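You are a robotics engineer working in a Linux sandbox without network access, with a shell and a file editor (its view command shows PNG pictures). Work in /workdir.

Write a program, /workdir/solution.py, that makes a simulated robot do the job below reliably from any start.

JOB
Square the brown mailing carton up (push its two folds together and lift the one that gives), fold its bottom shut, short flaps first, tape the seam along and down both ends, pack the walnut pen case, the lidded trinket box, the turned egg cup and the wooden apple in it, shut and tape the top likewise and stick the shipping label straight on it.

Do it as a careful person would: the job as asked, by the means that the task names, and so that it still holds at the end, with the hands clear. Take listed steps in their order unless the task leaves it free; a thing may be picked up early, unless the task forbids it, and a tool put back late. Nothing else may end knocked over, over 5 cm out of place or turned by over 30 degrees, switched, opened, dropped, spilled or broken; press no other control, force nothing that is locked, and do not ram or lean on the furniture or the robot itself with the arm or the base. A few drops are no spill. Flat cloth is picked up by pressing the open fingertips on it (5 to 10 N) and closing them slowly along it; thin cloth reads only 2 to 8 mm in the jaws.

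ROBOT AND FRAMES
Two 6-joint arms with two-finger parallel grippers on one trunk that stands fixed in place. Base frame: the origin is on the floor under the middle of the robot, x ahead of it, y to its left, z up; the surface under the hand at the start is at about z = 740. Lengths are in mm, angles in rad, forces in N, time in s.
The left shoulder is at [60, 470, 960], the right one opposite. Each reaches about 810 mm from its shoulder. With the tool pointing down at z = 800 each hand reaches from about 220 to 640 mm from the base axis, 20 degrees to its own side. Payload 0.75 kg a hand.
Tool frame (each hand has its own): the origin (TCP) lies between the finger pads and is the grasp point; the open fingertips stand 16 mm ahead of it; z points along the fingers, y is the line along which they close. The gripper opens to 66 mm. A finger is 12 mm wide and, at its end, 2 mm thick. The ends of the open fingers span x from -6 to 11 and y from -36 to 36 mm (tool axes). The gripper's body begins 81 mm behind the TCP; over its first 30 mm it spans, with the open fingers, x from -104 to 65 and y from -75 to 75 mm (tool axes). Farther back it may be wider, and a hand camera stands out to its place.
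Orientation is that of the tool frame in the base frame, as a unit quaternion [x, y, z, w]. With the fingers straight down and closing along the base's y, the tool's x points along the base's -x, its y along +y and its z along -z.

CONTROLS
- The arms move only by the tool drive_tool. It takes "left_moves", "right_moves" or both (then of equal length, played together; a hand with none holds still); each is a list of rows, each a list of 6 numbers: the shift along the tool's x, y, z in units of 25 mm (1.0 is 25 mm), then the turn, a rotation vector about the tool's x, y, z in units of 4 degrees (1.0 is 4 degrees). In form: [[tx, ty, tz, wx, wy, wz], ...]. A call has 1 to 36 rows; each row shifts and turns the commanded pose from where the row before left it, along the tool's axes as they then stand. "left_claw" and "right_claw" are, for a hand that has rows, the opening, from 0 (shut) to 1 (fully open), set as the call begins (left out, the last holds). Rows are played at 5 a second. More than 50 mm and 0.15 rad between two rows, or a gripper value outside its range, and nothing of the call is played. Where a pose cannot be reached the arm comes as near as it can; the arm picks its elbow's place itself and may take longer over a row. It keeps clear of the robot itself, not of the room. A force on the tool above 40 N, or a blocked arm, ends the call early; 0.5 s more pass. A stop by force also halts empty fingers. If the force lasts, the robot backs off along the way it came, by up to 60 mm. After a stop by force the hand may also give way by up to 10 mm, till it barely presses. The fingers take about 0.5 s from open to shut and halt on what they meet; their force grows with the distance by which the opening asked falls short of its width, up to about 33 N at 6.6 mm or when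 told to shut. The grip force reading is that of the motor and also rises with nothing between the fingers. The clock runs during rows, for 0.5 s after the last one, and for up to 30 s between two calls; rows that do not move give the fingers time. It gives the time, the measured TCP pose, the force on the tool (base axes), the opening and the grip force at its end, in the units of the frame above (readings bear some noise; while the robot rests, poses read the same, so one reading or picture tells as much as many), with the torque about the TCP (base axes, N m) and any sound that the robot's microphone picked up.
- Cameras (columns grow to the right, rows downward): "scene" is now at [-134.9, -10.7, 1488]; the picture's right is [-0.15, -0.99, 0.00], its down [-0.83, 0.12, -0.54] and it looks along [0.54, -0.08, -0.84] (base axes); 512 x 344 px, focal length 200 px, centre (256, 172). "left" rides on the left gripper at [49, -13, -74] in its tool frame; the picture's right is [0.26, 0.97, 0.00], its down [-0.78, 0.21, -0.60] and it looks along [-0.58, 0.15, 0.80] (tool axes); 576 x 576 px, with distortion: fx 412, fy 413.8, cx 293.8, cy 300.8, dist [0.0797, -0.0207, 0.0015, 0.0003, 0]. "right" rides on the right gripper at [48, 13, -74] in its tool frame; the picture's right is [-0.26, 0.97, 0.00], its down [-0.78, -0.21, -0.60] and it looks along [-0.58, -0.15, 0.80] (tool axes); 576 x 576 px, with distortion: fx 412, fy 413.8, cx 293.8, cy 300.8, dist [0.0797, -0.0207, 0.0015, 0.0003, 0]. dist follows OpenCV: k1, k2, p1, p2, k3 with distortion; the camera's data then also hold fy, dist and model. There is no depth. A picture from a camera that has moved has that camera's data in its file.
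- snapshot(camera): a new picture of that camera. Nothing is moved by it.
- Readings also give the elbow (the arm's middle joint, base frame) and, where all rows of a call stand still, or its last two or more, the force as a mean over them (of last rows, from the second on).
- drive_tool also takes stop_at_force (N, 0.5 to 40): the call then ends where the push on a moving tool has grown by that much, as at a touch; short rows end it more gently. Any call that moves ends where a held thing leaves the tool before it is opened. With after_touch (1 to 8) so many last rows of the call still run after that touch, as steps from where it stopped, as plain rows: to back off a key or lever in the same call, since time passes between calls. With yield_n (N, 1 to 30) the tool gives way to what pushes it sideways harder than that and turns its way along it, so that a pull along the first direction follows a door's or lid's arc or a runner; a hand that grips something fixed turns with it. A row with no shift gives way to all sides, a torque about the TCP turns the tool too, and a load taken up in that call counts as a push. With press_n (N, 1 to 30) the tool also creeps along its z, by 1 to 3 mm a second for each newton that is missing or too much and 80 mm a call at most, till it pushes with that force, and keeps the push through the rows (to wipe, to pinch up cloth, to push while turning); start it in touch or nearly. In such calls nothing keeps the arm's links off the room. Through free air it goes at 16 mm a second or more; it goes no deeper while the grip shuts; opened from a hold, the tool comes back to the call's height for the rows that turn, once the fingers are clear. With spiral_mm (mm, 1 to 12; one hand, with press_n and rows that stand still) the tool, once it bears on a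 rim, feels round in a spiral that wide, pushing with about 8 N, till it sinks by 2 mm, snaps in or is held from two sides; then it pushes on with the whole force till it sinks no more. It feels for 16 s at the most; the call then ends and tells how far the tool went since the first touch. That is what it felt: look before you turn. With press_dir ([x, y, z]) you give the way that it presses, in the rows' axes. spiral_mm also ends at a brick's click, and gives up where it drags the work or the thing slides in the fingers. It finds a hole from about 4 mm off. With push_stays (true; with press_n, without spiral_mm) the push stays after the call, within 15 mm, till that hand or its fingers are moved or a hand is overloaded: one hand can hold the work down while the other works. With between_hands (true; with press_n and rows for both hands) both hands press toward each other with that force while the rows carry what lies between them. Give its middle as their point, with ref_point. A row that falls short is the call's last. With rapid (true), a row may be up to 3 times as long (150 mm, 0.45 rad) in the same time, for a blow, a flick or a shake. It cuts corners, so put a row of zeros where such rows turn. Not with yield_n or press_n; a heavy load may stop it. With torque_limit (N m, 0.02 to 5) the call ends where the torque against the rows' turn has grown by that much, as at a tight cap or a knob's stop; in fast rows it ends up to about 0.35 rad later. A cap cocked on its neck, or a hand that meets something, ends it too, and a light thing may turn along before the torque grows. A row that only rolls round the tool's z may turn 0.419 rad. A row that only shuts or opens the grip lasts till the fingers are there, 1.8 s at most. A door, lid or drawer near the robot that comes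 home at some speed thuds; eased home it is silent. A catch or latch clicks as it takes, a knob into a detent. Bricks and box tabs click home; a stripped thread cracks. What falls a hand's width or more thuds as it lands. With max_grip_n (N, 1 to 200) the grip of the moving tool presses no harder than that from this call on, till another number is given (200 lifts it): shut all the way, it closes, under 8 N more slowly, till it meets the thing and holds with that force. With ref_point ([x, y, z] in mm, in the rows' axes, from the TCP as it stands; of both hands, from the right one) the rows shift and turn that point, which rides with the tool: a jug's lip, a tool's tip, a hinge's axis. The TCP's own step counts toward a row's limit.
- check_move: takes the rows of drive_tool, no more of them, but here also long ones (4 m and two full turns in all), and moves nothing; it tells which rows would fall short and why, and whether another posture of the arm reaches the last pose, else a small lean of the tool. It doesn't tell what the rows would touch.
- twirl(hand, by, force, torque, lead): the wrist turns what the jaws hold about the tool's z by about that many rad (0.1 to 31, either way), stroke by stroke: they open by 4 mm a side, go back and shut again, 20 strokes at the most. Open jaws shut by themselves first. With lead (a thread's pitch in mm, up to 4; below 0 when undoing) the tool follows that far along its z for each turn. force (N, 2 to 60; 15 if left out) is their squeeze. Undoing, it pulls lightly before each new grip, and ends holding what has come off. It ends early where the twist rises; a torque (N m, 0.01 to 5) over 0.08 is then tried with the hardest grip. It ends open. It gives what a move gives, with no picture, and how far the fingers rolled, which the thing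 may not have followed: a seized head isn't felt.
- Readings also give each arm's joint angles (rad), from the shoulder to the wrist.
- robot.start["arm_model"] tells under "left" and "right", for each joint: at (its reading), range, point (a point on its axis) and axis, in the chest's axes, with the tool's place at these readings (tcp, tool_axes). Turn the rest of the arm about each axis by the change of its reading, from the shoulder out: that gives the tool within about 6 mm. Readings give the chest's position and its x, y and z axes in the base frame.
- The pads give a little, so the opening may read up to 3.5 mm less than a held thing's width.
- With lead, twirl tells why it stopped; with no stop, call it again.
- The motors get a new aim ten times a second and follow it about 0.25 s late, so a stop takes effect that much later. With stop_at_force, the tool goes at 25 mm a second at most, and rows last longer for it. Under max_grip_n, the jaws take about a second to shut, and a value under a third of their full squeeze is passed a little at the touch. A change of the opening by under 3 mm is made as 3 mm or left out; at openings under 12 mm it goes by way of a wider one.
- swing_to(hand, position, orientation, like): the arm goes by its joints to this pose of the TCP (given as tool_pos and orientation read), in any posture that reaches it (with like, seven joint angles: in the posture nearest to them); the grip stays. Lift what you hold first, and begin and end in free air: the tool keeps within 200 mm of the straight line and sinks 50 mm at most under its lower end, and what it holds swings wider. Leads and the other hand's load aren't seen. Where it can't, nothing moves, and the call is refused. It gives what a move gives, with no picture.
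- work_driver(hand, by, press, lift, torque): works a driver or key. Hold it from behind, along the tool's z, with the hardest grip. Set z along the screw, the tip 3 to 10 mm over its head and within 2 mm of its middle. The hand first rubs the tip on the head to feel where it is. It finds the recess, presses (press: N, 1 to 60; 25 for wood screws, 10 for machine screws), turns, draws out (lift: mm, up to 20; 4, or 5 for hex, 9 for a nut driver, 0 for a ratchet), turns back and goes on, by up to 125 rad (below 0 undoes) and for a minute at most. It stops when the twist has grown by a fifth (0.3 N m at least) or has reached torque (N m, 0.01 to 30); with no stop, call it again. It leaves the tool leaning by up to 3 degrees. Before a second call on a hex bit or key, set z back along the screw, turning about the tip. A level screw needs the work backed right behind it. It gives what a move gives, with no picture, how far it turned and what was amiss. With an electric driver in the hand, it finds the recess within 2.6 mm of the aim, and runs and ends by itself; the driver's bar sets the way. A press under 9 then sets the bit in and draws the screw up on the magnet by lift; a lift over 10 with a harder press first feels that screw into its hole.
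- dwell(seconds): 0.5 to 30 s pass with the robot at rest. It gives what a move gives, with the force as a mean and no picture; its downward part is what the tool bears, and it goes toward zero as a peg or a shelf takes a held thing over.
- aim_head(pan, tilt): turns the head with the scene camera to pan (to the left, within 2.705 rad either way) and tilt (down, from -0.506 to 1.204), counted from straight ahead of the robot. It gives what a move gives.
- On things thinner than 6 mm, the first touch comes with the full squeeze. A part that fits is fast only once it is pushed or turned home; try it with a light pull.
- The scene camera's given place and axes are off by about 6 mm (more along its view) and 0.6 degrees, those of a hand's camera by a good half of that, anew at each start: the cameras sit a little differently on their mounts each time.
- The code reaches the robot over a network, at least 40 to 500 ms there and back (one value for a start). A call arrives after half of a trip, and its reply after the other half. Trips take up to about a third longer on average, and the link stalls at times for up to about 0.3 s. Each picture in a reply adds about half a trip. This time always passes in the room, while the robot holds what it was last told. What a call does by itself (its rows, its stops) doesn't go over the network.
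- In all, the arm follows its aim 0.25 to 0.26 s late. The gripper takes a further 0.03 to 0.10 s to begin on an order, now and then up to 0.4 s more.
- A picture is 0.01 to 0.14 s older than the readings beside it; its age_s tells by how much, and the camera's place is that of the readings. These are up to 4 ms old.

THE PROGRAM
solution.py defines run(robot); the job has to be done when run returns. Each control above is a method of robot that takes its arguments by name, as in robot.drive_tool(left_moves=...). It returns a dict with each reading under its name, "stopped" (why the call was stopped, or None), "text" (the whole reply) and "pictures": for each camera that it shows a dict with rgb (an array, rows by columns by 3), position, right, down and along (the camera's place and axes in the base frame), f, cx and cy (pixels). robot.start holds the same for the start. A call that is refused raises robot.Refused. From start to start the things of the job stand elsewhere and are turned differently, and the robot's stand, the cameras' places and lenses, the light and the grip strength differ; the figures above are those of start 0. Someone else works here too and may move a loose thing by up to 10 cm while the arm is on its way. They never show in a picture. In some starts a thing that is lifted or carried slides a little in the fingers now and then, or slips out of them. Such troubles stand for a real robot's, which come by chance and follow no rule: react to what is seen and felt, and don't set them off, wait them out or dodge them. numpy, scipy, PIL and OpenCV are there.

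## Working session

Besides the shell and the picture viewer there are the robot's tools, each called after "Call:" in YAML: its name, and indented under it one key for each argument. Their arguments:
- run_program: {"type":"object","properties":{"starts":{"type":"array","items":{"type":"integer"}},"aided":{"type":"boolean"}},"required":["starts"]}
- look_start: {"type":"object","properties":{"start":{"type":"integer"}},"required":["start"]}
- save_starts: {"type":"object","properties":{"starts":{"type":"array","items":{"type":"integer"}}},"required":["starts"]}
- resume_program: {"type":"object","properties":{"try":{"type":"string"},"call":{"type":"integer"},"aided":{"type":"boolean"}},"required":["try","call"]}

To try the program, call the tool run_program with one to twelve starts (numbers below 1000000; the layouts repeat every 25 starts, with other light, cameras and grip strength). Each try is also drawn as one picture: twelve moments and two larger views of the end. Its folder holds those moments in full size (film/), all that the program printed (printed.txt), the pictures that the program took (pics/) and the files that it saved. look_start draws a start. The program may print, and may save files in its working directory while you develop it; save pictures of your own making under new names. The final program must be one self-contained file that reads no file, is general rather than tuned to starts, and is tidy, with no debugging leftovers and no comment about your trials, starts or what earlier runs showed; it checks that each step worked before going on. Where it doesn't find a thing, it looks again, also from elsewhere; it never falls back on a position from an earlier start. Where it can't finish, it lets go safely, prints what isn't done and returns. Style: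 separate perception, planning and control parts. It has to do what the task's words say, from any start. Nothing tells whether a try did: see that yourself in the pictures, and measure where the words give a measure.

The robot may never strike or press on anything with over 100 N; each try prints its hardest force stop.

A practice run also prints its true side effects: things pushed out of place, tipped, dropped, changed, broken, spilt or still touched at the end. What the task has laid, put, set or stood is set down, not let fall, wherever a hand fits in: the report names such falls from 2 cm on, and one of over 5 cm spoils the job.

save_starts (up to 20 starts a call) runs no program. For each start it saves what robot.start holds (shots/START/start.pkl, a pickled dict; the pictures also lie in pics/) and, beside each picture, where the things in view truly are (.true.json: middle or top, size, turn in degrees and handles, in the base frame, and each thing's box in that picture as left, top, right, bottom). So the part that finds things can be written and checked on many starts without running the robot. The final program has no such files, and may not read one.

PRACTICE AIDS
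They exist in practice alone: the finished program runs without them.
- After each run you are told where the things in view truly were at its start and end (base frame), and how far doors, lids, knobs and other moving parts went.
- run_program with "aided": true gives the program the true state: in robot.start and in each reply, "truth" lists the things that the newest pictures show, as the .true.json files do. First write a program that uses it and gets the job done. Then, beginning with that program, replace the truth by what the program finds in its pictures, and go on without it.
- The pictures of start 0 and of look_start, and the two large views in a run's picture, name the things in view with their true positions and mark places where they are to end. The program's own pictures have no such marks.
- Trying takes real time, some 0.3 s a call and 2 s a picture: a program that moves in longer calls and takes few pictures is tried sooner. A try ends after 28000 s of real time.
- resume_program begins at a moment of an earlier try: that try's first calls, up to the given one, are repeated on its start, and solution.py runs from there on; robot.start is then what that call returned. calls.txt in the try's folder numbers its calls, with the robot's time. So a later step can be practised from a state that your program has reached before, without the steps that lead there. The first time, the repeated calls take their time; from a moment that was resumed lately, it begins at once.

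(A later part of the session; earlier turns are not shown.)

```bash
cd /workdir; cat src/46_planner.py
```

```text
# ======================================================================================
# Planning: the hands' ways for each part of the job
# ======================================================================================


class Planner:
    """Chooses ways for the two arms among the given blocks. Raises Failed where there is none."""

    def __init__(self, left, right, blocks):
        self.left, self.right, self.blocks = left, right, list(blocks)

    def way(self, what, arms, options, gap, parts=(), carried=(), enough=25.0):
        """The best of options (cost, poses, detail) for one of the arms, clear of parts too."""
        room, options = Room(self.blocks + list(parts)), list(options)
        ways = [best_way(arm, options, gap, room, carried, enough) for arm in arms]
        if not any(ways):
            raise Failed(f"there is no room or reach to {what}")
        return max(filter(None, ways), key=lambda way: min(way.room, enough) - way.cost)

    def viewing(self, arms, target, distance, directions, parts):
        """A pose from which a hand's camera sees target, in one of the directions from it."""
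        ways = []
        for arm in arms:
            options = [(k, [looking(arm, target + distance * unit(direction), target, up, 22 * DEG)], None)
                       for k, direction in enumerate(directions) for up in (Z, X, -X, Y, -Y)
                       if abs(unit(direction) @ up) < 0.95]
            ways.append(best_way(arm, options, FULL_GAP, Room(self.blocks + parts), enough=40))
        if not any(ways):
            raise Failed("there is no place to look from")
        return max(filter(None, ways), key=lambda way: min(way.room, 40) - way.cost)

    # ---- the carton

    def sliding(self, start, goal):
        """The open fingertips on the flat carton, from start to goal."""
        spots = [tip_at(np.array([SHORT / 2, 0, 10]), axes(-Z, sign * Y)) for sign in SIGNS]
        options = [(0, [(start @ spot).backed(60), start @ spot, goal @ spot], None) for spot in spots]
        return self.way("slide the carton", [self.right, self.left], options, FULL_GAP)

    def squaring(self, place):
        """The ways of the hand that stops the left fold and of the one that lifts the right."""
        stop = [stop_pose(place, 8, 70), stop_pose(place, 2, 2), stop_pose(place, 2, 2).backed(170)]
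        first = fold_pose(place, 2).shifted(8 * place.R[:, 0])
        lift = ([first.shifted(70 * Z), first] + [fold_pose(place, lean) for lean in (25, 50, 78)]
                + [fold_pose(place, lean, 58) for lean in (78, 110, 145)])
        return (self.way("stop the left fold", [self.left], [(0, stop, None)], 0),
                self.way("lift the right fold", [self.right], [(0, lift, None)], FULL_GAP))

    def standing_up(self, carton):
        """A pinch of the lying carton's upper wall that stands it at the place of work."""
        goal = carton.placed(WORK).resting()
        path, options = carry_path(carton, goal, [45, 45, 45, 42, 38, 32, 26, 20, 16]), []
        for sign in SIGNS:
            grip = carton.placed(Pose()).hinge(2) @ Pose([0, 0, -3], axes(-Z, sign * X))
            poses = (drawn_back(carton.pose @ grip, ((105, 30), (50, 18)), -carton.pose.R[:, 0])
                     + [pose @ grip for pose in path]
                     + drawn_back(goal.pose @ grip, ((50, 10), (105, 25)), goal.pose.R[:, 0]))
            options.append((0, poses, goal))
        return self.way("stand the carton up", [self.right], options, 56)

    def tipping(self, carton):
        """The two hands' ways that clasp the carton's ends and lay it on its side. Their detail is
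        the outward direction of the wall at each pose."""
        path, ways = carry_path(carton, carton.placed(TIPPED).resting(), [22] * 9), []
        for arm, end in ((self.left, -1), (self.right, 1)):
            options = []
            for roll, first, last in itertools.product(range(0, 360, 30), *[(0, -14, 14)] * 2):
                tilts = np.interp(np.arange(len(path)), [1, len(path) - 2], [first, last]) * DEG
                toward = rx(roll * DEG) @ Y
                poses = [pose @ tip_at(np.array([end * END, -24, 26]),
                                       axes(np.sin(tilt) * toward - end * np.cos(tilt) * X, toward),
                                       x=3.8 + 4.6 * np.clip(tilt / 0.1, -1, 1))
                         for pose, tilt in zip(path, tilts)]
                options.append((0.1 * abs(first - last), [poses[0].backed(25)] + poses + [poses[-1].backed(25)],
                                [end * pose.R[:, 0] for pose in path]))
            ways.append(self.way("tip the carton over", [arm], options, 36))
        return ways

    def spreading(self, carton):
        """The ways that push both long flaps out from inside."""
        ways = []
        for arm, k, along in ((self.left, 2, 45), (self.right, 0, -45)):
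            options = []
            for side in (0, 10, 20):
                R = carton.hinge(k).R @ ry(side * np.sign(along) * DEG) @ rx(20 * DEG) @ axes(-Z, Y)
                poses = [tips_on_flap(carton, k, angle, (along, 55), R, 1) for angle in np.linspace(22, -122, 9)]
                options.append((0.2 * side, [poses[0].shifted(45 * Z)] + poses, None))
            ways.append(self.way("spread the flaps", [arm], options, 0, carton.blocks(without=[k])))
        return ways

    def raising(self, carton):
        """The pinches that bring the spread long flaps upright again."""
        ways = []
        for arm, k in ((self.left, 2), (self.right, 0)):
            options = []
            for sign, side in itertools.product(SIGNS, (30, 15, 45)):
                poses = [flap_pinch(carton, k, angle, (50, FLAP - 24), side, sign)
                         for angle in np.linspace(carton.flaps[0, k] / DEG, 10, 9)]
                options.append((0.3 * abs(side - 30), [poses[0].backed(50)] + poses, None))
            ways.append(self.way("raise the flaps", [arm], options, 26, carton.blocks(without=[k])))
        return ways

    def folding_short(self, carton):
        """The strokes that fold both short flaps: the left with shut fingers, the right with one
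        of its open ones, so that it ends as a wedge between the flaps."""
        angles, parts = (-25, -10, 10, 30, 50, 70, 92), carton.blocks(without=[1, 3])
        shut, spread = [], []
        for sign, most in itertools.product(SIGNS, (80, 70, 60)):
            stages = zip(angles, (52, 50, 48, 47, 46, 44, 42), np.minimum((80, 80, 75, 58, 46, 42, 42), most))
            shut.append((0.5 * (80 - most), flap_stroke(carton, 3, 22, stages, sign * X), None))
            stages = zip(angles, (58, 58, 58, 59, 60, 62, 63), np.minimum((80, 80, 72, 55, 36, 16, 0), most))
            spread.append((0.5 * (80 - most), flap_stroke(carton, 1, -22, stages, sign * X, sign * 34), None))
        parts = [part for part in parts if part.size[0] > SHORT + 10]
        return (self.way("fold the near short flap", [self.left], shut, 0, parts),
                self.way("fold the far short flap", [self.right], spread, FULL_GAP, parts))

    def pinching_long(self, carton):
        """The left hand's pinch on the end of its long flap, which folds that over the short ones."""
        options = []
        for side, sign in itertools.product((90, 70, 100), SIGNS):
            spot = ry(side * DEG) @ [0, 0, -26] + [LONG / 2 - 2.5, 0, FLAP - 14 * (side / 90) ** 2]
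            poses = [flap_pinch(carton, 2, angle, spot[::2], side, sign)
                     for angle in [*np.linspace(carton.flaps[0, 2] / DEG, 62, 9), 40]]
            options.append((0.15 * abs(90 - side), [poses[0].backed(45)] + poses + [poses[-1].backed(45)], None))
        return self.way("pinch the long flap", [self.left], options, 24)

    def pushing_long(self, carton):
        """The right hand's stroke that folds the other long flap."""
        angles = np.linspace(min(carton.flaps[0, 0] / DEG, 30) - 16, 92, 9)
        stages = list(zip(angles, np.linspace(56, 52, 9), np.clip(85 - angles, 10, 36)))
        return self.way("fold the long flap", [self.right],
                        [(0, flap_stroke(carton, 0, -55, stages, sign * Y), None) for sign in SIGNS], 24)

    def pressing_long(self, carton):
        """The left hand's stroke that presses its half folded long flap home."""
        angles = np.linspace(15, 91, 7)
        stages = list(zip(angles, [54] * 7, np.clip(85 - angles, 5, 45)))
        return self.way("press the long flap", [self.left],
                        [(0, flap_stroke(carton, 2, 60, stages, sign * X), None) for sign in SIGNS], 0)

    def holding_shut(self, carton):
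        """The left hand's way down on both long flaps, a finger on each."""
        R = carton.pose.R @ ry(-15 * DEG) @ axes(-Z, -X)
        return self.way("hold the flaps down", [self.left],
                        [(0, [tip_at(carton.pose([-72, 0, LID + z]), R) for z in (68, 39, 27, 14, 0)], None)], FULL_GAP)

    def holding_aside(self, carton):
        """The left hand's way down on its long flap, out of the gun's path."""
        pose = tip_at(carton.pose([-60, 58, LID]), carton.pose.R @ rx(-35 * DEG) @ axes(-Z, -Y), x=-0.8)
        return self.way("hold the carton", [self.left], [(0, [pose.shifted(25 * Z), pose], None)], 40)

    # ---- tape and label

    def taking_gun(self, pose, grip=GUN_GRIP):
        """The way that lifts the gun. Its detail is the gun's pose once the fingers have shut,
        which turns it a little where the wrist can't roll to suit it."""
        options = []
        for pull, twist in itertools.product((0, 30, 60, 90), (0, 4, -4, 8, -8, 12, -12)):
            held = pose.turned(Z * twist * DEG, pose(grip.p))
            poses = [(held @ grip).backed(110)] + [each @ grip for each in gun_lift(held, pull)]
            options.append((0.1 * pull + abs(twist), poses, held))
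        return self.way("take the tape gun", [self.right], options, 50, enough=15)

    def taping(self, carton, grip=GUN_GRIP):
        """The gun's way over the carton. Its detail is the handle's rise on the near wall."""
        out = END + ROLLER_RADIUS
        over = [(out + 15, 0, 100), (out, -6, 138), (out, 25, 138), (out, 50, 120), (85, 64, 90), (85, 64, 70), (85, 64, 50),
                (-90, 64, 50)]
        options = [(0.3 * rise, [roller_pose(carton, *stage) @ grip for stage in
                                 over + [(-out, 45, rise), (-out, -4, rise), (-out, -4, 62), (-out - 50, 10, 62)]], rise)
                   for rise in (20, 28, 36)]
        return self.way("tape the seam", [self.right], options, GUN.width, carried=GUN.blocks_at(grip.inverse()))

    def labelling(self, pose, carton):
        """The ways that take the label and bring it down, and that of the hand that presses it.
        Their detail is the label's pose on the carton."""
        plans = []
        for (arm, other), sign, side in itertools.product(((self.left, self.right), (self.right, self.left)),
                                                          SIGNS, (0, 15, -15, 30, -30, 45, -45, 60, -60)):
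            pinch = label_pinch(pose, side, sign)
            takes = [(0.2 * (70 - back), [pinch.backed(back), pinch, pinch.shifted(pose.R @ [-8, 0, 20]),
                                          pinch.shifted(100 * Z).backed(back - 20)], None) for back in (70, 40)]
            take = best_way(arm, takes, 30, Room(self.blocks + carton.blocks()), enough=15)
            for heading, flap in itertools.product((0, np.pi), SIGNS) if take else ():
                goal = carton.pose @ Pose([0, 33 * flap, LID], rz(heading))
                descent = label_descent(goal, side, sign)
                lay = best_way(arm, [(0, [descent[0].shifted(25 * Z)] + descent + [descent[-1].backed(90)], goal)],
                               8, Room(self.blocks))
                presses = [(0, [goal @ tip_at(np.array([x, 0, z]), ry(15 * DEG) @ axes(-Z, turned * X))
                                for x, z in ((38, 30), (38, 0), (-40, 0))], goal) for turned in SIGNS]
                press = best_way(other, presses, 30, Room(self.blocks))
                if lay and press and ball_gap(lay.balls[-2], press.balls[1]) > 5:
                    ways = take, lay, press
                    merit = sum(min(way.room, 15) - way.cost - 4 * (way.start[4] < 0) for way in ways)
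                    plans.append((merit - 0.15 * abs(side) + flap, ways))
        if not plans:
            raise Failed("there is no room or reach to move the label")
        return max(plans, key=lambda plan: plan[0])[1]

    # ---- the items

    def takes(self, thing, pose, room, tilts):
        """(the tool's pose on the item, way) for the ways to take it, cheapest first. A way's detail
        is the item's pose."""
        for (cost, grip), arm in itertools.product(grips(thing, tilts), (self.right, self.left)):
            options = ((cost, [(each @ grip).backed(105), each @ grip, (each @ grip).shifted(45 * Z)], each)
                       for each in alike(pose, thing.symmetry) if arm.may_reach(pose.p))
            take = best_way(arm, options, min(thing.width + 18, FULL_GAP), room, enough=12)
            if take:
                yield grip, take

    def putting(self, arm, thing, grip, goals, parts, rise=20):
        """The way that sets an item, held by grip, at the best of goals (cost, pose), or None."""
        options = ((cost, [(each @ grip).shifted(35 * Z).backed(rise), (each @ grip).shifted(35 * Z),
                           each @ grip, (each @ grip).backed(rise + 45)], each)
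                   for cost, goal in goals if arm.may_reach(goal.p) for each in alike(goal, thing.symmetry))
        return best_way(arm, options, thing.width + 8, Room(self.blocks + parts), enough=12)

    def moving(self, thing, pose, goals, parts, tilts, rise=20):
        """The ways that take an item at pose and set it at the best of goals (cost, pose), or None."""
        best, top = None, -np.inf
        for grip, take in self.takes(thing, pose, Room(self.blocks + parts), tilts) if goals else ():
            if 24 - take.cost - goals[0][0] <= top:
                break
            put = self.putting(take.arm, thing, grip, goals, parts, rise)
            if put and put.start[4] * take.start[4] > 0:
                score = min(take.room, 12) + min(put.room, 12) - take.cost - put.cost
                if score > top:
                    best, top = (take, put), score
        return best

    def raking(self, thing, pose, parts):
        """The way of open fingers that draw a long item nearer by its far edge. Its detail holds
        the item's poses on the way."""
        room, options = Room(self.blocks + parts), []
        for each, distance in itertools.product(alike(pose, np.pi), (130, 100, 70, 45, 25)):
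            pull = -distance * each.R[:, 1]
            track = [each.shifted(pull * share) for share in np.linspace(0, 1, 5)]
            gain = np.linalg.norm(each.p - self.right.shoulder) - np.linalg.norm(track[-1].p - self.right.shoulder)
            if gain > 0.3 * distance and room.clearance(dots(np.concatenate([on(thing.skin) for on in track[1:]]))) > 6:
                for tilt, sign in itertools.product((25, 33, 41, 48), SIGNS):
                    edge = edge_at(each([0, 20, 26]), each.R @ rx(tilt * DEG) @ axes(-Z, sign * Y), 18, -sign)
                    behind = edge.shifted(12 * each.R[:, 1])
                    options.append((0.3 * tilt - 0.15 * gain + 10, [behind.shifted(60 * Z), behind, edge.shifted(pull),
                                                                   behind.shifted(pull + 60 * Z)], track))
        return self.way("draw the item nearer", [self.right, self.left], options, FULL_GAP, parts)


# ======================================================================================
# Planning: the use of the table
# ======================================================================================


def later_ways(planner):
    """The ways and the carton's blocks for all that is done to it once it stands."""
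    open_down = Carton(WORK).resting()
    open_up = open_down.folded(90).over().placed(WORK).resting()
    tipped = open_down.folded(90).placed(TIPPED).resting()
    ways = [*planner.tipping(open_down.folded(90)), planner.standing_up(tipped.over()),
            *planner.spreading(open_up), *planner.raising(open_up.folded(SPREAD)),
            *planner.folding_short(open_up), planner.pinching_long(open_up), planner.taping(open_up)]
    under_flaps = block([-END - 15, -SHORT - 15, 0], [END + 15, SHORT + 15, HEIGHT]).placed(WORK)
    return ways, open_down.blocks() + tipped.blocks() + [under_flaps]


def early_ways(planner, start, place):
    """The same for sliding the flat carton from start to place, squaring it and standing it up."""
    slid = place @ Pose([-30, 0, 0])
    ways = [*planner.squaring(place), planner.standing_up(lying_carton(slid, SQUARE))]
    cartons = [lying_carton(each, lean * DEG) for each, lean in ((place, 45), (place, 90), (slid, 115), (slid, 145))]
    if place is not start:
        ways.append(planner.sliding(start, place))
        cartons += [lying_carton(start.toward(place, share), FLAT_LEAN) for share in (0.35, 0.7, 1)]
    return ways, [part for carton in cartons for part in carton.blocks()]


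def swept_room(ways, blocks):
    """The room that ways and blocks take up as low down as things stand."""
    balls = np.concatenate([each for way in ways for each in way.balls])
    return Room(blocks, balls[balls[:, 2] - balls[:, 3] < TABLE + 90])


def intrudes(room, name, pose, margin=12.0):
    return room.clearance(dots(pose(THINGS[name].skin))) < margin


def plan_workplace(left, right, fixtures, things, start):
    """Where the flat carton, now at start, is best squared up: that place, and the ways and
    blocks that need room for it."""
    bare = Planner(left, right, fixtures + blocks_of(things, ITEMS))
    stuck = ["label"] + [name for name in ITEMS
                         if not any(bare.takes(THINGS[name], things[name], Room(bare.blocks), ALL_GRIPS))]
    turns = np.unique(np.clip(wrap(-85 * DEG - start.yaw), *np.outer([-1, 1], [0, 10, 20, 30]) * DEG))
    places = sorted([(8 + 0.04 * np.hypot(x - start.p[0], y - start.p[1]) + 0.3 * abs(by) / DEG,
                      on_table(x, y, start.yaw + by))
                     for x in range(370, 441, 12) for y in range(-230, -79, 15) for by in turns],
                    key=lambda each: each[0])
    best, least = None, np.inf
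    for fixed, extra in ((stuck + ["tape gun"], 0), (stuck, 30)):
        planner = Planner(left, right, fixtures + blocks_of({name: things[name] for name in fixed}))
        later = None
        for cost, place in [(0, start)] + places:
            if extra + cost >= least:
                break
            try:
                ways, blocks = early_ways(planner, start, place)
                later = later or later_ways(planner)
            except Failed:
                continue
            if not any(intrudes(Room(blocks), name, things[name], 6) for name in fixed):
                room = swept_room(ways + later[0], blocks + later[1])
                loose = [name for name in things if name not in fixed and intrudes(room, name, things[name])]
                cost += extra + 3 * len(loose) + 2 * max(0, 15 - min(way.room for way in ways))
                if cost < least:
                    best, least = (place, ways + later[0], blocks + later[1], loose), cost
    if best is None:
        raise Failed("there is no place to square the carton up")
    return best


def free_spots(name, pose, table, rooms, count):
    """(cost, pose) for the best places on the table, clear of rooms, where a thing that is now at
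    pose could stand. Cheap are those that the right arm, which packs, reaches with ease."""
    thing, shoulder, spots = THINGS[name], Arm("right").shoulder, []
    for x, y in itertools.product(range(240, 660, 20), range(-800, 400, 20)):
        outward = np.array([x, y]) - shoulder[:2]
        cost = np.clip(0.08 * (np.linalg.norm(outward) - 520), 0, 12) + 0.006 * np.hypot(x - pose.p[0], y - pose.p[1])
        yaws = np.arctan2(*outward[::-1]) + np.array([0, 0.5, -0.5, SQUARE]) if name == "pen case" else [pose.yaw]
        spots += [(cost + k, on_table(x, y, yaw)) for k, yaw in enumerate(yaws)]
    rim = cv2.convexHull(np.float32(thing.skin[:, :2]))[:, 0]
    free = ((cost, spot) for cost, spot in sorted(spots, key=lambda each: each[0])
            if all(cv2.pointPolygonTest(table, tuple(spot([*xy, 0])[:2]), True) > 4 for xy in rim)
            and not any(intrudes(room, name, spot, 22) for room in rooms))
    return list(itertools.islice(free, count))
```

```bash
cd /workdir; cat src/50_control.py src/60_cell.py
```

```text
# ======================================================================================
# Control
# ======================================================================================


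class Hand:
    """What one arm has been told, and what it has read."""

    def __init__(self, name):
        self.name, self.arm = name, Arm(name)
        self.motor = self.read = self.force = self.gap = None
        self.sent = None             # the commanded pose, as the robot counts it
        self.goal = None             # the joint angles wanted, as motor readings
        self.sense = np.zeros(6)     # the way each joint moved last
        self.trim = np.zeros(6)      # correction learnt at the present goal
        self.push = np.zeros(3)      # force that the tool is to exert
        self.point = np.zeros(3)     # where on the tool it does so
        self.load = None             # weight (N) of what it carries, and its place on the tool
        self.held = None             # the name of the thing that it holds, and its pose on the tool

    @property
    def q(self):
        return self.goal + self.arm.offsets

    @property
    def aim(self):
        return self.arm.tool(self.q)

    @property
    def pose(self):
        return self.arm.tool(self.motor + self.arm.offsets)

    @property
    def carried(self):
        return THINGS[self.held[0]].blocks_at(self.held[1]) if self.held else []

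    def balls(self, carried=()):
        return arm_balls(self.arm, self.motor + self.arm.offsets, hand_balls(self.gap, carried))

    def restart(self):
        """Takes the measured pose for the commanded one, as the robot does after a stop."""
        self.sent, self.goal = self.read, self.motor.copy()
        self.sense, self.trim, self.push = np.zeros(6), np.zeros(6), np.zeros(3)

    @property
    def lag(self):
        return self.aim(self.point) - self.pose(self.point)

    def lean_in(self, sideways, upright, press=None):
        """Adds the push that makes up for the tool's lag, up to the given forces. Along press,
        if that is given, the push is just that."""
        free = np.eye(3) if press is None else np.eye(3) - np.outer(unit(press), unit(press))
        values, ways = np.linalg.eigh(self.arm.stiffness(self.q, self.aim(self.point)))
        stiffness = ways * np.minimum(values, 0.8) @ ways.T
        push = free @ (self.push + 0.8 * stiffness @ free @ self.lag)
        push[:2] *= min(1, sideways / (np.linalg.norm(push[:2]) + 1e-9))
        push[2] = np.clip(push[2], -upright, upright)
        self.push = push if press is None else push + press

    def row(self, q, push=None):
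        """The row that leads to true joint angles q, ahead of friction, push and load."""
        goal = q - self.arm.offsets
        step = goal - self.goal
        self.sense = np.clip(self.sense + step / (0.15 * DEG), -1, 1)
        self.trim *= np.exp(-np.abs(step) / (6 * DEG))
        self.goal, tool = goal, self.arm.tool(q)
        if push is not None:
            self.push = np.array(push, float)
        torques = self.arm.torques(q, self.push, tool(self.point))
        if self.load is not None:
            torques += self.arm.torques(q, Z * self.load[0], tool(self.load[1]))
        target = self.arm.tool(goal + self.trim - self.arm.friction_lag(q, self.sense)
                               + torques / JOINT_STIFFNESS)
        distance, angle = self.sent.apart(target)
        target = self.sent.toward(target, min(1, 49 / max(distance, 1e-6), 0.147 / max(angle, 1e-6)))
        change, self.sent = self.sent.inverse() @ target, target
        return [*map(float, change.p / 25), *map(float, turn_vector(change.R) / (4 * DEG))]


class Body:
    """Moves the arms along true poses. Raises Failed where the robot stops them."""

    def __init__(self, robot):
        self.robot, self.sounds = robot, ""
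        self.hands = {name: Hand(name) for name in HANDS}
        self.left, self.right = self.hands["left"], self.hands["right"]
        self.take(robot.start)
        for hand in self.hands.values():
            hand.restart()

    def take(self, reply):
        self.reply = reply
        self.sounds += reply.get("heard") or ""
        for name, hand in self.hands.items():
            hand.read = Pose(reply[f"{name}_tool_pos"],
                             Rotation.from_quat(reply[f"{name}_orientation"]).as_matrix())
            rough = np.delete(np.array(reply[f"{name}_joint angles"], float), 2)
            fine = hand.arm.joints(hand.read, rough)
            agree = fine is not None and np.max(np.abs(fine - rough)) < 0.008
            hand.motor = fine if agree else rough
            hand.force = np.array(reply[f"{name}_force"], float)
            hand.gap = reply[f"{name}_finger_gap"]

    def follow(self, paths, claws=None, pushes=None, **options):
        """Plays joint paths ({hand: one set of angles a row}) together. pushes gives, for a
        hand, the force to exert at each row."""
        count = max(len(path) for path in paths.values())
        for first in range(0, count, 36):
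            call = dict(options)
            for hand, path in paths.items():
                force = (pushes or {}).get(hand, [None])
                call[f"{hand.name}_moves"] = [
                    hand.row(path[min(k, len(path) - 1)], force[min(k, len(force) - 1)])
                    for k in range(first, min(first + 36, count))]
                if claws and hand in claws:
                    call[f"{hand.name}_claw"] = float(np.clip(claws[hand] / FULL_GAP, 0, 1))
            self.take(self.robot.drive_tool(**call))
            if self.reply["stopped"]:
                for hand in paths:
                    hand.restart()
                raise Failed(f"the move was stopped ({self.reply['stopped']})")

    def travel(self, hand, corners, speed=170.0, gap=None):
        """Goes through sets of joint angles. Rows can't lead through a straight wrist, so that
        stretch is made by the joints."""
        legs = [[corners[0]]]
        for a, b in zip(corners, corners[1:]):
            if a[4] * b[4] < 0:
                before, after = np.clip((a[4] + np.sign(a[4]) * np.array([-0.2, 0.2])) / (a[4] - b[4]), 0, 1)
                legs[-1].append(a + (b - a) * before)
                legs.append([a + (b - a) * after])
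            legs[-1].append(b)
        for leg in legs:
            if leg is not legs[0]:
                self.swing(hand, leg[0])
            self.follow({hand: joint_path(hand.arm, leg, speed)}, None if gap is None else {hand: gap})

    def swing(self, hand, q):
        goal = q - hand.arm.offsets
        target = hand.arm.tool(goal)
        self.take(self.robot.swing_to(
            hand=hand.name, position=target.p.tolist(), like=np.insert(goal, 2, 0.0).tolist(),
            orientation=Rotation.from_matrix(target.R).as_quat().tolist()))
        sense = np.sign(goal - hand.goal)
        hand.restart()
        if self.reply["stopped"] or np.max(np.abs(hand.motor - goal)) > 0.2:
            raise Failed(f"the {hand.name} arm did not swing through")
        hand.sent, hand.goal, hand.sense = target, goal, sense

    def move(self, goals, speed=120.0, pushes=None, rows=1, **options):
        """Moves hands straight to poses ({hand: pose, or a list of poses}), together."""
        ways = {hand: [hand.aim] + (way if isinstance(way, list) else [way])
                for hand, way in goals.items()}
        paths = straight_paths({hand: (hand.arm, hand.q, way) for hand, way in ways.items()}, speed, rows)
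        ramps = {hand: np.linspace(hand.push, force, len(paths[hand]) + 1)[1:]
                 for hand, force in (pushes or {}).items()}
        self.follow(paths, pushes=ramps, **options)

    def press(self, pushes, rows=3):
        """Changes the forces that hands exert ({hand: force}) where they stand."""
        self.move({hand: hand.aim for hand in pushes}, pushes=pushes, rows=rows)

    def trace(self, goals, step=9.0, most=(12, 12), extra=1, gaps=None, press=None):
        """As move, but step by step, pushing as hard as it takes to stay on the way, within
        most (sideways and upright, N), and with the force press if that is given. extra more
        steps are spent at the end. gaps gives a hand's openings along the way."""
        ways = {hand: (hand.arm, hand.q, [hand.aim] + (way if isinstance(way, list) else [way]))
                for hand, way in goals.items()}
        paths = straight_paths(ways, step / (2 * ROW_TIME), spin=0.06)
        count = len(next(iter(paths.values())))
        for k in range(0, count + 2 * extra, 2):
            for hand in goals:
                hand.lean_in(*most, press)
            claws = {hand: np.interp((k + 2) / count, np.linspace(0, 1, len(each)), each)
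                     for hand, each in (gaps or {}).items()}
            self.follow({hand: path[k:k + 2] or path[-1:] for hand, path in paths.items()}, claws)

    def settle(self, *hands, within=1.2):
        """Corrects the command until the free-moving hands read where they should be."""
        for _ in range(4):
            off = [hand for hand in hands if np.any(np.array(hand.pose.apart(hand.aim))
                                                    > [within, 0.6 * within * DEG])]
            if not off:
                return
            for hand in off:
                miss = hand.goal - hand.motor
                clear = np.abs(miss) > 0.08 * DEG
                gain = np.where(miss * hand.sense < 0, 0.4, 0.8) * clear    # less where a joint turns back
                hand.sense = np.where(clear, np.sign(miss), hand.sense)
                hand.trim = np.clip(hand.trim + gain * miss, -3 * DEG, 3 * DEG)
            self.follow({hand: [hand.q] for hand in off})

    def claw(self, gap, *hands):
        self.follow({hand: [hand.q] * 4 for hand in hands}, dict.fromkeys(hands, gap))

    def wait(self, seconds):
        self.take(self.robot.dwell(seconds=seconds))

    def aim_head(self, pan, tilt):
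        self.take(self.robot.aim_head(pan=pan, tilt=tilt))


class Eyes:
    """Takes pictures, corrected for what is known of each camera, with the robot masked out."""

    def __init__(self, body):
        self.body, self.gains, self.head_error = body, {}, Pose()

    def view(self, hand=None):
        """A view from a hand's camera, or from the head's."""
        name = hand.name if hand else "scene"
        picture = self.body.robot.snapshot(camera=name)["pictures"][name]
        view = View(picture, hand and hand.name, hand and hand.motor.copy(), self.gains.get(name, 1.0))
        if hand:
            motor = hand.arm.joints(view.pose @ CAMERA_MOUNT[name].inverse(), hand.motor)
            if motor is not None and np.max(np.abs(motor - hand.motor)) < 0.03:
                view.motor = motor
            view.pose = camera_pose(hand.arm, view.motor)
            view.hide_fingers(view.pose @ hand.arm.mount.inverse(), hand.gap)
        else:
            view.pose = view.pose @ self.head_error
        for other in self.body.hands.values():
            if other is not hand:
                view.hide(other.balls())
        return view


# ======================================================================================
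# The job: keeping track of the scene and getting about in it
# ======================================================================================


class Cell:
    """The robot, and what it knows of the table and the things on it."""

    def __init__(self, robot):
        self.body = Body(robot)
        self.eyes = Eyes(self.body)
        self.left, self.right = self.body.left, self.body.right
        self.fixtures, self.table, self.gun_home = [PLATFORM], None, None
        self.things, self.packed, self.carton = {}, {}, None     # packed: poses in the carton's frame

    def planner(self, without=()):
        return Planner(self.left.arm, self.right.arm, self.fixtures + blocks_of(self.things, without))

    def carton_blocks(self, carton=None):
        """The carton's blocks, and those of what is in it."""
        carton = carton or self.carton
        if carton is None:
            return []
        return carton.blocks() + [part.placed(carton.pose) for part in blocks_of(self.packed)]

    # ---- getting about

    def other(self, hand):
        return self.left if hand is self.right else self.right

    def go(self, hand, q, gap=None):
        """Takes a hand to joint angles q, clear of everything, and opens it to gap."""
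        room = Room([TABLE_TOP] + self.fixtures + blocks_of(self.things) + self.carton_blocks(),
                    self.other(hand).balls(self.other(hand).carried))
        balls = hand_balls(hand.gap if gap is None else gap, hand.carried)
        upright = hand.held[1].R[:, 2] if hand.held and hand.held[0] in ITEMS else None
        self.body.travel(hand, plan_route(hand.arm, balls, hand.q, q, room, upright), gap=gap)

    def begin(self, way):
        """Takes a hand to the start of its way, and returns that hand."""
        hand = self.body.hands[way.arm.name]
        self.go(hand, way.start, None if hand.held else way.gap)
        return hand

    def alone(self, way):
        """As begin, with the other hand out of the way."""
        self.park(self.other(self.body.hands[way.arm.name]))
        return self.begin(way)

    def free_hands(self):
        return [hand for hand in (self.left, self.right) if not hand.held and not hand.push.any()]

    def parked(self):
        return [hand for hand in (self.left, self.right) if np.abs(hand.q - PARKED[hand.name]).max() < 0.2]

    def park(self, *hands):
        """Takes the given hands, or both, out of the way, unless they hold or press something."""
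        for hand in hands or (self.left, self.right):
            if hand in self.free_hands() and hand not in self.parked():
                self.go(hand, PARKED[hand.name])

    # ---- seeing

    def calibrate(self):
        """Finds the flat carton and measures the cameras and the arms against it."""
        body, eyes, arms = self.body, self.eyes, {name: hand.arm for name, hand in self.body.hands.items()}
        body.follow({hand: joint_path(hand.arm, [hand.q, PARKED[name]]) for name, hand in body.hands.items()},
                    dict.fromkeys(body.hands.values(), FULL_GAP))
        for pan, tilt in ((-0.25, 0.9), (-0.6, 0.9), (0.2, 0.9)):
            body.aim_head(pan, tilt)
            flat = find_on_table(eyes.view(), {"card": list(FLAT_BOXES)}, np.pi, facing=-SQUARE)
            if flat:
                break
        else:
            raise Failed("the flat carton isn't to be seen")
        outlines, fingertips = [], []
        for name, hand in body.hands.items():
            views = []
            for q in in_turn(hand.q, calibration_postures(hand.arm, flat(FLAT_MIDDLE))):
                body.travel(hand, [hand.q, q])
                views.append(eyes.view(hand))
            body.travel(hand, [hand.q, PARKED[name]])
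            eyes.gains[name] = colour_gains(views, flat)
            for view in views:
                view.balance(eyes.gains[name])
            outlines += filter(None, [lock_on(view, flat(FLAT_BOXES)) for view in views])
            fingertips.append(Fingertips(views))
        if min(sum(outline.view.hand == name for outline in outlines) for name in HANDS) < 4:
            raise Failed("the hands' cameras don't show the flat carton well")
        flat, misses = calibrate(arms, outlines, fingertips, flat)
        if max(misses[:len(outlines)]) > 2.5:
            raise Failed("the pictures of the flat carton don't agree")
        body.aim_head(-0.25, 0.9)
        eyes.head_error = Pose()
        head = eyes.view()
        eyes.gains["scene"] = colour_gains([head], flat)
        head.balance(eyes.gains["scene"])
        eyes.head_error = head_error(head, flat)
        self.carton, self.table = lying_carton(flat, FLAT_LEAN), find_table(head)

    def solids(self, without=()):
        """What may hide a thing or be taken for it: the carton and the other things."""
        carton = [] if self.carton is None or "carton" in without else list(self.carton.boxes())
        held = {hand.held[0]: hand.pose @ hand.held[1] for hand in (self.left, self.right) if hand.held}
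        return carton + [points for name, pose in {**self.things, **held}.items() if name not in without
                         for solids in placed_looks(THINGS[name].looks, pose).values() for points in solids]

    def sight(self, name, view, anywhere=False):
        """Notes where the view shows a thing, near its known place or anywhere. False if nowhere."""
        thing = THINGS[name]
        pose = find_on_table(view, thing.looks, thing.symmetry, None if anywhere else self.things[name],
                             self.solids([name]))
        if pose:
            self.things[name] = pose
        return bool(pose)

    def seek(self, names):
        """Finds things with the head's camera, and failing that with those of the hands."""
        head = self.eyes.view()
        missing = [name for name in list(names) if not (name in self.things and self.sight(name, head))]
        if missing:
            self.park()
            head = self.eyes.view()
            missing = [name for name in missing if not self.sight(name, head, True)]
        for x, y in ((420, 130), (600, 0), (600, -250), (400, -550), (330, -200)):
            if missing:
                hand = self.alone(self.planner().viewing([hand.arm for hand in self.free_hands()], on_table(x, y).p, 380,
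                                                         [Z - 0.4 * X, Z - X], self.carton_blocks()))
                view = self.eyes.view(hand)
                missing = [name for name in missing if not self.sight(name, view, True)]
        if missing:
            raise Failed(f"the {missing[0]} isn't to be seen")

    def approach(self, name, plan):
        """Takes a hand to the start of the first of the ways that plan() gives for a thing, and
        plans anew by what its camera shows there. Returns the hand and the ways, or None."""
        sure = False
        for _ in range(5):
            ways = plan()
            if not ways:
                return None
            hand, before = self.alone(ways[0]), self.things[name]
            if sure:
                return hand, ways
            self.body.settle(hand, within=2.5)
            sure = self.sight(name, self.eyes.view(hand)) and self.things[name].apart(before)[0] < 18
            if not sure:
                self.park(hand)
                self.seek([name])
        raise Failed(f"the {name} isn't where it seems to be")

    def has_slid(self, hand, by):
        """Whether what a hand holds is seen to have shifted by that much anywhere; that is noted."""
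        name, before = hand.held
        views = [self.eyes.view(each) for each in (None, self.other(hand))]
        now = fit_held(views, THINGS[name].looks, hand.pose, before, self.solids([name])) or before
        slid = np.abs(now(THINGS[name].skin) - before(THINGS[name].skin)).max() > by
        if slid:
            hand.held = name, now
        return slid

    def track(self, *hands, flaps=(), slack=16.0):
        """Notes where the head, the parked hands and the given ones see the carton, and the angles
        of the given flaps. It is looked for within slack of where it should be, then farther off."""
        views = [self.eyes.view(hand) for hand in (None, *hands, *self.parked())]
        others = self.solids(["carton"])
        carton = fit_carton(views, self.carton, others, flaps, slack)
        if carton is None:
            guess = find_carton(views[0], self.carton, others)
            carton = guess and fit_carton(views, guess, others, flaps, slack)
        if carton is None:
            raise Failed("the carton isn't as it should be")
        self.carton = carton
        return carton
```

```bash
cd /workdir; cat src/62_handling.py src/64_carton.py
```

```text
# ======================================================================================
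# The job: handling the loose things
# ======================================================================================


def grip_on(cell, hand, name, pose):
    """Shuts a hand on a thing that stands at pose, and checks by the fingers' gap that it has it."""
    cell.body.claw(0, hand)
    if not -7 < hand.gap - THINGS[name].width < 4:
        raise Failed(f"the fingers missed the {name}")
    hand.held = (name, hand.aim.inverse() @ pose)
    del cell.things[name]


def let_go(cell, hand, gap, pose):
    """Opens a hand, which leaves the thing that it held at pose."""
    name = hand.held[0]
    if hand.gap < THINGS[name].width - 12:
        raise Failed(f"the {name} has slipped out")
    cell.body.claw(gap, hand)
    hand.held = hand.load = None
    cell.things[name] = pose


def item_ways(cell, name, goals, tilts, rise=20, without=()):
    carton = cell.carton
    if carton.flaps[0, 0] < -45 * DEG:    # spread flaps give way
        carton = carton.folded(1.2 * SPREAD)
    return cell.planner([name, *without]).moving(THINGS[name], cell.things[name], goals,
                                                 cell.carton_blocks(carton), tilts, rise)


def move_item(cell, name, goals, tilts, rise=20):
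    """Sets an item at the best of goals(), which gives (cost, pose) pairs, and returns its pose
    there. None if no hand can do that."""
    body, ready = cell.body, cell.approach(name, lambda: item_ways(cell, name, goals(), tilts, rise))
    if not ready:
        return None
    hand, (take, put) = ready
    body.move({hand: take[1].backed(45)})
    body.settle(hand)
    body.move({hand: take[1]}, 50)
    body.settle(hand)
    grip_on(cell, hand, name, take.detail)
    body.move({hand: take[2]}, 80)
    put_down(cell, put)
    return put.detail


def put_down(cell, way):
    body, hand = cell.body, cell.begin(way)
    body.move({hand: way[1]}, 80)
    body.settle(hand)
    body.move({hand: way[2].shifted(0.5 * Z)}, 30)
    let_go(cell, hand, way.gap, way.detail)
    body.move({hand: way[3]}, 80)


def rake(cell, name):
    """Draws an item that is too far to be gripped nearer."""
    body = cell.body
    hand, (way,) = cell.approach(
        name, lambda: [cell.planner([name]).raking(THINGS[name], cell.things[name], cell.carton_blocks())])
    body.move({hand: way[1]}, 50)
    body.settle(hand)
    body.trace({hand: way[2]}, 14, (6, 6))
    cell.things[name] = way.detail[-1]
    body.move({hand: way[3]}, 60, pushes={hand: 0 * Z})


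def take_gun(cell):
    """Lifts the tape gun with the right hand, and returns the pose in which it lay."""
    body, hand = cell.body, cell.right
    cell.sight("tape gun", cell.eyes.view())
    _, (way,) = cell.approach("tape gun", lambda: [cell.planner(["tape gun"]).taking_gun(cell.things["tape gun"])])
    pose = cell.things["tape gun"]
    body.move({hand: way[1].backed(35)})
    body.settle(hand)
    body.move({hand: way[1]}, 40)
    body.settle(hand)
    grip_on(cell, hand, "tape gun", way.detail)
    hand.load = (5.0, hand.held[1]([25, 0, 29]))
    body.move({hand: way[2:]}, 60)
    return pose


def lay_gun(cell, pose):
    body, hand = cell.body, cell.right
    for look in (True, False):
        way = cell.planner().taking_gun(pose, hand.held[1].inverse())
        cell.go(hand, hand.arm.joints(way[-1], way.start))
        body.settle(hand)
        if not (look and cell.has_slid(hand, 8)):
            break
    body.move({hand: [way[3], way[2]]}, 50)
    hand.load = (2.0, hand.load[1])
    body.move({hand: way[1]}, 40)
    hand.load = None
    body.press({hand: 0 * Z}, 2)
    let_go(cell, hand, way.gap, way.detail)
    body.move({hand: way[0]})


def release(cell, hand):
    """Frees a hand from whatever it was doing: it sets down what it holds, opens and draws back."""
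    body = cell.body
    hand.point = np.zeros(3)
    if hand.held and hand.gap < THINGS[hand.held[0]].width - 12:
        hand.held = hand.load = None
    if hand in cell.parked():
        return
    body.press({hand: 0 * Z}, 2)
    if not hand.held:
        body.claw(max(hand.gap, 24) if hand.gap > 0.5 else 0, hand)
        away = (hand.aim.backed(back).shifted(up * Z) for back, up in ((60, 25), (60, 0), (0, 60), (25, 10)))
        pose = next((pose for pose in away if hand.arm.spare(hand.arm.joints(pose, hand.q)) > 0), hand.aim)
        body.move({hand: pose}, 60)
    elif hand.held[0] == "tape gun":
        lay_gun(cell, cell.gun_home)
    else:
        name, held = hand.held
        spots = spots_for(cell, name, now=hand.aim @ held)
        way = cell.planner().putting(hand.arm, THINGS[name], held.inverse(), spots, cell.carton_blocks())
        if not way:
            raise Failed(f"there is no place to set the {name} down")
        put_down(cell, way)


def gun_room(cell):
    """The room that it takes to lift the gun where it lies."""
    way = cell.planner(["tape gun", *ITEMS]).taking_gun(cell.things["tape gun"])
    return swept_room([way], [part for pose in way[1:] for part in GUN.blocks_at(pose @ GUN_GRIP.inverse())])


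def spots_for(cell, name, keep_free=None, count=30, now=None):
    """Free places for a thing that stands on the table, or else is at the pose now."""
    rooms = [Room(blocks_of(cell.things, [name]) + cell.carton_blocks() + cell.fixtures), keep_free,
             name in ITEMS and gun_room(cell)]
    return free_spots(name, now or cell.things[name], cell.table, list(filter(None, rooms)), count)


def put_aside(cell, name, keep_free):
    """Moves a thing out of the room that is to be kept free. False if that can't be done now."""
    if name in ITEMS:
        return bool(move_item(cell, name, lambda: spots_for(cell, name, keep_free), ALL_GRIPS))
    for _, spot in spots_for(cell, name, keep_free):
        try:
            cell.planner([name]).taking_gun(spot)
        except Failed:
            continue
        take_gun(cell)
        lay_gun(cell, spot)
        return True
    return False


def clear(cell, keep_free, names):
    """Puts the named things aside, and with them the items that hem them in."""
    names = list(names)
    hemming = [name for name in ITEMS if name in cell.things and name not in names
               and any(cell.things[name].apart(cell.things[other])[0] < 120 for other in names)]
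    while names:
        moved = next((name for name in names + hemming if put_aside(cell, name, keep_free)), None)
        if moved is None:
            raise Failed(f"there is no way to put the {names[0]} aside")
        (names if moved in names else hemming).remove(moved)


def pack(cell, name):
    """Puts an item in its place in the carton. If need be it is first brought to a handier place,
    and other items are cleared out of its way."""
    thing, shoulder = THINGS[name], cell.right.arm.shoulder

    def slot():
        return [(0, cell.carton.pose @ Pose(np.add(SLOTS[name], FLOOR * Z)))]

    def handier():
        now = cell.things[name].p
        return [(cost, spot) for cost, spot in spots_for(cell, name, count=400) if np.linalg.norm(spot.p - now) > 30
                and np.linalg.norm(spot.p - shoulder) < max(np.linalg.norm(now - shoulder) - 25, 560)]

    for _ in range(6):
        cell.park()
        cell.track()
        cell.seek([each for each in ITEMS if each not in cell.packed])
        pose = move_item(cell, name, slot, UPRIGHT_GRIPS, 100)
        if pose:
            cell.packed[name] = cell.carton.pose.inverse() @ cell.things.pop(name)
            return
        if move_item(cell, name, handier, ALL_GRIPS):
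            continue
        ways, passed = item_ways(cell, name, handier(), ALL_GRIPS, without=ITEMS), [cell.things[name]]
        if not ways and thing.symmetry:
            ways = [cell.planner(ITEMS).raking(thing, cell.things[name], cell.carton_blocks())]
            passed = ways[0].detail
        if not ways:
            break
        keep_free = swept_room(ways[:1], [part for each in passed for part in thing.blocks_at(each)])
        others = [each for each in ITEMS if each in cell.things and each != name
                  and intrudes(keep_free, each, cell.things[each])]
        if others:
            clear(cell, keep_free, others)
        elif thing.symmetry:
            rake(cell, name)
    raise Failed(f"the {name} can't be brought to the carton")


# ======================================================================================
# The job: working on the carton
# ======================================================================================


def slide(cell, goal):
    """Slides the flat carton to goal with two fingertips on it."""
    body = cell.body
    way = cell.planner().sliding(cell.carton.place, goal)
    hand = cell.alone(way)
    body.move({hand: way[1]}, 40)
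    body.press({hand: -6 * Z})
    body.trace({hand: way[2]}, 14, (9, 9), extra=2, press=-6 * Z)
    body.press({hand: -2 * Z})
    body.move({hand: way[2].backed(60)}, 60, pushes={hand: 0 * Z})
    cell.carton = lying_carton(goal, FLAT_LEAN)


def open_out(cell, force):
    """Pushes the flat carton's folds together with force and lifts the right one till the short
    walls stand at 78 degrees. Returns with both hands on it, or False if it doesn't give."""
    body, left, right = cell.body, cell.left, cell.right
    for look in (True, False):
        stop, lift = cell.planner().squaring(cell.carton.place)
        cell.begin(stop)
        cell.begin(lift)
        if look:
            cell.track(left, right)
    place = cell.carton.place
    along = place.R[:, 0]

    def raise_fold(leans, push, speed):
        diagonal = unit(place.R @ [LONG + SHORT * np.cos(leans[-1] * DEG), 0, SHORT * np.sin(leans[-1] * DEG)])
        body.move({left: [stop[1]] * len(leans), right: [fold_pose(place, lean) for lean in leans]}, speed, rows=4,
                  pushes={left: max(push - 3, 0.8 * push) * along - 8 * Z, right: -push * diagonal})

    body.move({left: stop_pose(place, 8, 15), right: lift[1].shifted(14 * Z)})
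    body.move({left: stop_pose(place, 8, 2), right: lift[1].shifted(2 * Z)}, 40)
    body.move({left: stop[1], right: fold_pose(place, 2).shifted(3 * along)}, 20)
    body.settle(right, within=0.6)
    body.press({left: -8 * Z}, 4)
    for leans, push in (([2], 6), ([2], 13), ([7], 13)):
        raise_fold(leans, push, 20)
    before = right.pose.p
    for leans, push in (([7], force), ([10, 14], 16), ([18, 22, 26, 30], 8)):
        raise_fold(leans, push, 15)
    if not 8 < (before - right.pose.p) @ along < 45:
        raise_fold([22, 14, 7, 2], 8, 30)
        body.press({left: 0 * Z, right: 0 * Z}, 5)
        body.move({left: [stop_pose(place, 8, 2), stop[0]], right: [lift[1], lift[0]]}, 60)
        return False
    raise_fold([35, 40, 45, 50], 5, 40)
    raise_fold([57, 64, 71, 78], 3, 40)
    return True


def overfold(cell, place, first, last):
    """With the right fingers on the carton's upper fold, at lean first, folds it on to last and
    lets it spring back (angles in degrees)."""
    body, left, right = cell.body, cell.left, cell.right

    def inward(lean, force):
        return {right: -force * place.R @ [np.cos(lean * DEG), 0, np.sin(lean * DEG)]}

    def arc(start, end, count):
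        return [fold_pose(place, lean, np.interp(lean, [107, 142], [55, 62])) for lean in np.linspace(start, end, count)]

    body.move({right: fold_pose(place, first + 3, 55)}, 20, rows=4, pushes=inward(first, 16))
    if left.push.any():
        body.press({left: 0 * Z})
        body.move({left: [left.aim.shifted(10 * Z - 6 * place.R[:, 0]), left.aim.backed(170)]})
    body.move({right: arc(first + 3, 92, 4)}, 40, pushes=inward(84, 12))
    body.move({right: arc(95, 106, 4)}, 40, pushes=inward(88, 4))
    body.move({right: arc(107, last, 7)}, 40, pushes={right: 0 * Z})
    body.wait(8)
    body.move({right: arc(last, 100, 6) + [fold_pose(place, lean, over).shifted(up * Z) for lean, over, up
                                           in ((90, 45, 4), (75, 35, 12), (70, 35, 70))]}, 40)
    cell.carton = lying_carton(place @ Pose([-20, 0, 0]), SQUARE)
    cell.park()
    cell.track(slack=30)


def square_up(cell):
    """Opens the flat carton out and folds it so far over that it springs back to square."""
    body, right, fold_to = cell.body, cell.right, 142
    if cell.track().lean < 10 * DEG:
        if not any(open_out(cell, force) for force in (24, 28, 32)):
            raise Failed("the carton's folds don't give")
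        place = cell.carton.place
        body.move({right: [fold_pose(place, 76, over) for over in (-10, 10, 30, 50)]}, 100,
                  pushes={right: -4 * place.R @ [np.cos(55 * DEG), 0, np.sin(55 * DEG)]})
        overfold(cell, place, 76, fold_to)
    for _ in range(3):
        lean, place = cell.carton.lean / DEG, cell.carton.place
        if lean > 85:
            break
        fold_to = min(fold_to + 91 - lean, 158)
        cell.go(right, right.arm.joints(fold_pose(place, lean - 8, 45).shifted(40 * Z)), FULL_GAP)
        body.move({right: [fold_pose(place, lean - 8, 45).shifted(8 * Z), fold_pose(place, lean, 55)]}, 40)
        overfold(cell, place, lean, fold_to)
    if abs(cell.carton.lean - SQUARE) > 10 * DEG:
        raise Failed("the carton doesn't stay square")


def stand_up(cell):
    """Stands the lying carton at the place of work, its near end up."""
    body, hand = cell.body, cell.right
    cell.park()
    way = cell.planner().standing_up(cell.track())
    cell.begin(way)
    body.move({hand: way[1:3]}, 80)
    body.settle(hand)
    body.claw(0, hand)
    if not 0.5 < hand.gap < 9:
        raise Failed("the fingers missed the carton's wall")
    body.move({hand: way[3]}, 60)
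    body.move({hand: way[4:-3]})
    body.move({hand: way[-3].shifted(2 * Z)}, 40)
    body.settle(hand)
    body.claw(44, hand)
    cell.carton = way.detail
    body.move({hand: way[-2:]}, 80)
    cell.park()
    cell.track()


def tip_over(cell):
    """Lays the standing carton on its side, its open end toward the robot."""
    body = cell.body
    cell.park()
    ways = {cell.begin(way): way for way in cell.planner().tipping(cell.track())}

    def squeeze(index):
        return {hand: -7 * way.detail[index] for hand, way in ways.items()}

    body.move({hand: way[1].shifted(5 * way.detail[0]) for hand, way in ways.items()}, 60)
    body.settle(*ways)
    body.move({hand: way[1] for hand, way in ways.items()}, 20, rows=8, pushes=squeeze(0))
    body.move({hand: way[2] for hand, way in ways.items()}, 50)
    body.move({hand: way[3:-2] for hand, way in ways.items()}, 70, pushes=squeeze(-1))
    body.move({hand: way[-2] for hand, way in ways.items()}, 30)
    body.move({hand: way[-2].shifted(3 * way.detail[-1]) for hand, way in ways.items()}, 20, rows=6,
              pushes=dict.fromkeys(ways, 0 * Z))
    cell.carton = cell.carton.placed(TIPPED).over().resting()
    body.move({hand: way[-1] for hand, way in ways.items()}, 60)
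    cell.park()
    cell.track()


def spread_flaps(cell):
    """Bends both long flaps out, so that the gripper fits into the carton."""
    body = cell.body
    ways = {cell.begin(way): way for way in cell.planner().spreading(cell.track())}
    body.move({hand: way[1] for hand, way in ways.items()}, 60)
    body.trace({hand: way[2:] for hand, way in ways.items()}, most=(6, 10))
    body.move({hand: [way[7], way[5], way[5].shifted(50 * Z)] for hand, way in ways.items()}, 60,
              pushes=dict.fromkeys(ways, 0 * Z))
    cell.carton = cell.carton.folded(SPREAD)
    cell.park()
    if cell.track(flaps=[0, 2]).flaps[0, ::2].max() > -45 * DEG:
        raise Failed("the flaps don't stay spread")


def raise_flaps(cell):
    """Brings the spread flaps upright again."""
    body = cell.body
    cell.park()
    ways = {cell.begin(way): way for way in cell.planner().raising(cell.track(flaps=[0, 2]))}
    body.move({hand: way[1] for hand, way in ways.items()}, 60)
    body.settle(*ways)
    body.claw(0, *ways)
    if not all(0.5 < hand.gap < 9 for hand in ways):
        raise Failed("the fingers missed a flap")
    body.trace({hand: way[2:] for hand, way in ways.items()}, most=(6, 8))
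    body.move({hand: way[-3] for hand, way in ways.items()}, 60, pushes=dict.fromkeys(ways, 0 * Z))
    body.claw(30, *ways)
    body.move({hand: hand.aim.backed(60) for hand in ways})
    cell.carton = cell.carton.folded(np.array([-9, 0, -9, 0]))
    cell.park()
    if cell.track(flaps=[0, 2]).flaps[0, ::2].min() < -28 * DEG:
        raise Failed("the flaps don't stay up")


def fold_flaps(cell):
    """Folds the short flaps in, and the long ones so far over them that they keep them down."""
    body, left, right = cell.body, cell.left, cell.right
    cell.park()
    carton = cell.track(flaps=[0, 2])
    shut, spread = cell.planner().folding_short(carton)
    cell.begin(spread)
    cell.begin(shut)
    body.trace({left: shut.poses, right: spread.poses})
    body.trace({right: [tip_at(carton.pose([0, -22, z]), spread[-1].R) for z in (47, 34)]}, 5)
    body.move({left: [left.aim.backed(25), left.aim.backed(100)]}, pushes={left: 0 * Z})
    cell.carton.flaps[0, 1::2] = 98 * DEG

    pinch = cell.planner().pinching_long(cell.track())
    cell.begin(pinch)
    body.move({left: pinch[1]}, 60)
    body.settle(left)
    body.claw(0, left)
    if not 0.5 < left.gap < 9:
        raise Failed("the fingers missed the long flap")
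    body.trace({left: pinch[2:-2]}, most=(6, 8))
    body.move({right: right.aim.shifted(110 * Z)}, pushes={right: 0 * Z})
    cell.carton.flaps[0, 1:] = np.array([88, 62, 88]) * DEG

    push = cell.planner().pushing_long(cell.track())
    cell.begin(push)
    body.trace({right: push[1:], left: [left.aim] * len(push[1:])}, 8, (12, 9))
    body.move({left: pinch[-2]}, 60, pushes={left: 0 * Z})
    body.claw(16, left)
    body.move({left: pinch[-1]}, 60)
    body.move({right: push[-2:3:-1] + [push[4].backed(110)]}, pushes={right: 0 * Z})
    cell.carton = cell.carton.folded(np.array([50, 88, 38, 88]))
    cell.park(right)

    press = cell.planner().pressing_long(cell.track())
    cell.begin(press)
    body.trace({left: press[1:]}, 9, (8, 10))
    body.move({left: press[-2:1:-1] + [press[2].backed(50)]}, pushes={left: 0 * Z})
    cell.carton = cell.carton.folded(np.array([50, 88, 48, 88]))


def hold_shut(cell):
    """Presses both long flaps down with the left hand, and leaves it there."""
    body, hand = cell.body, cell.left
    way = cell.planner().holding_shut(cell.track())
    cell.begin(way)
    body.move({hand: way[1]}, 50)
    body.trace({hand: way[2:]}, 7, (6, 16), extra=2, gaps={hand: [66, 50, 38, 34]})
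    if (hand.pose.p - way[-1].p)[2] > 7:
        raise Failed("the flaps don't go down")
    cell.carton = Carton(cell.carton.pose, SQUARE, cell.carton.flaps).folded(90)
```

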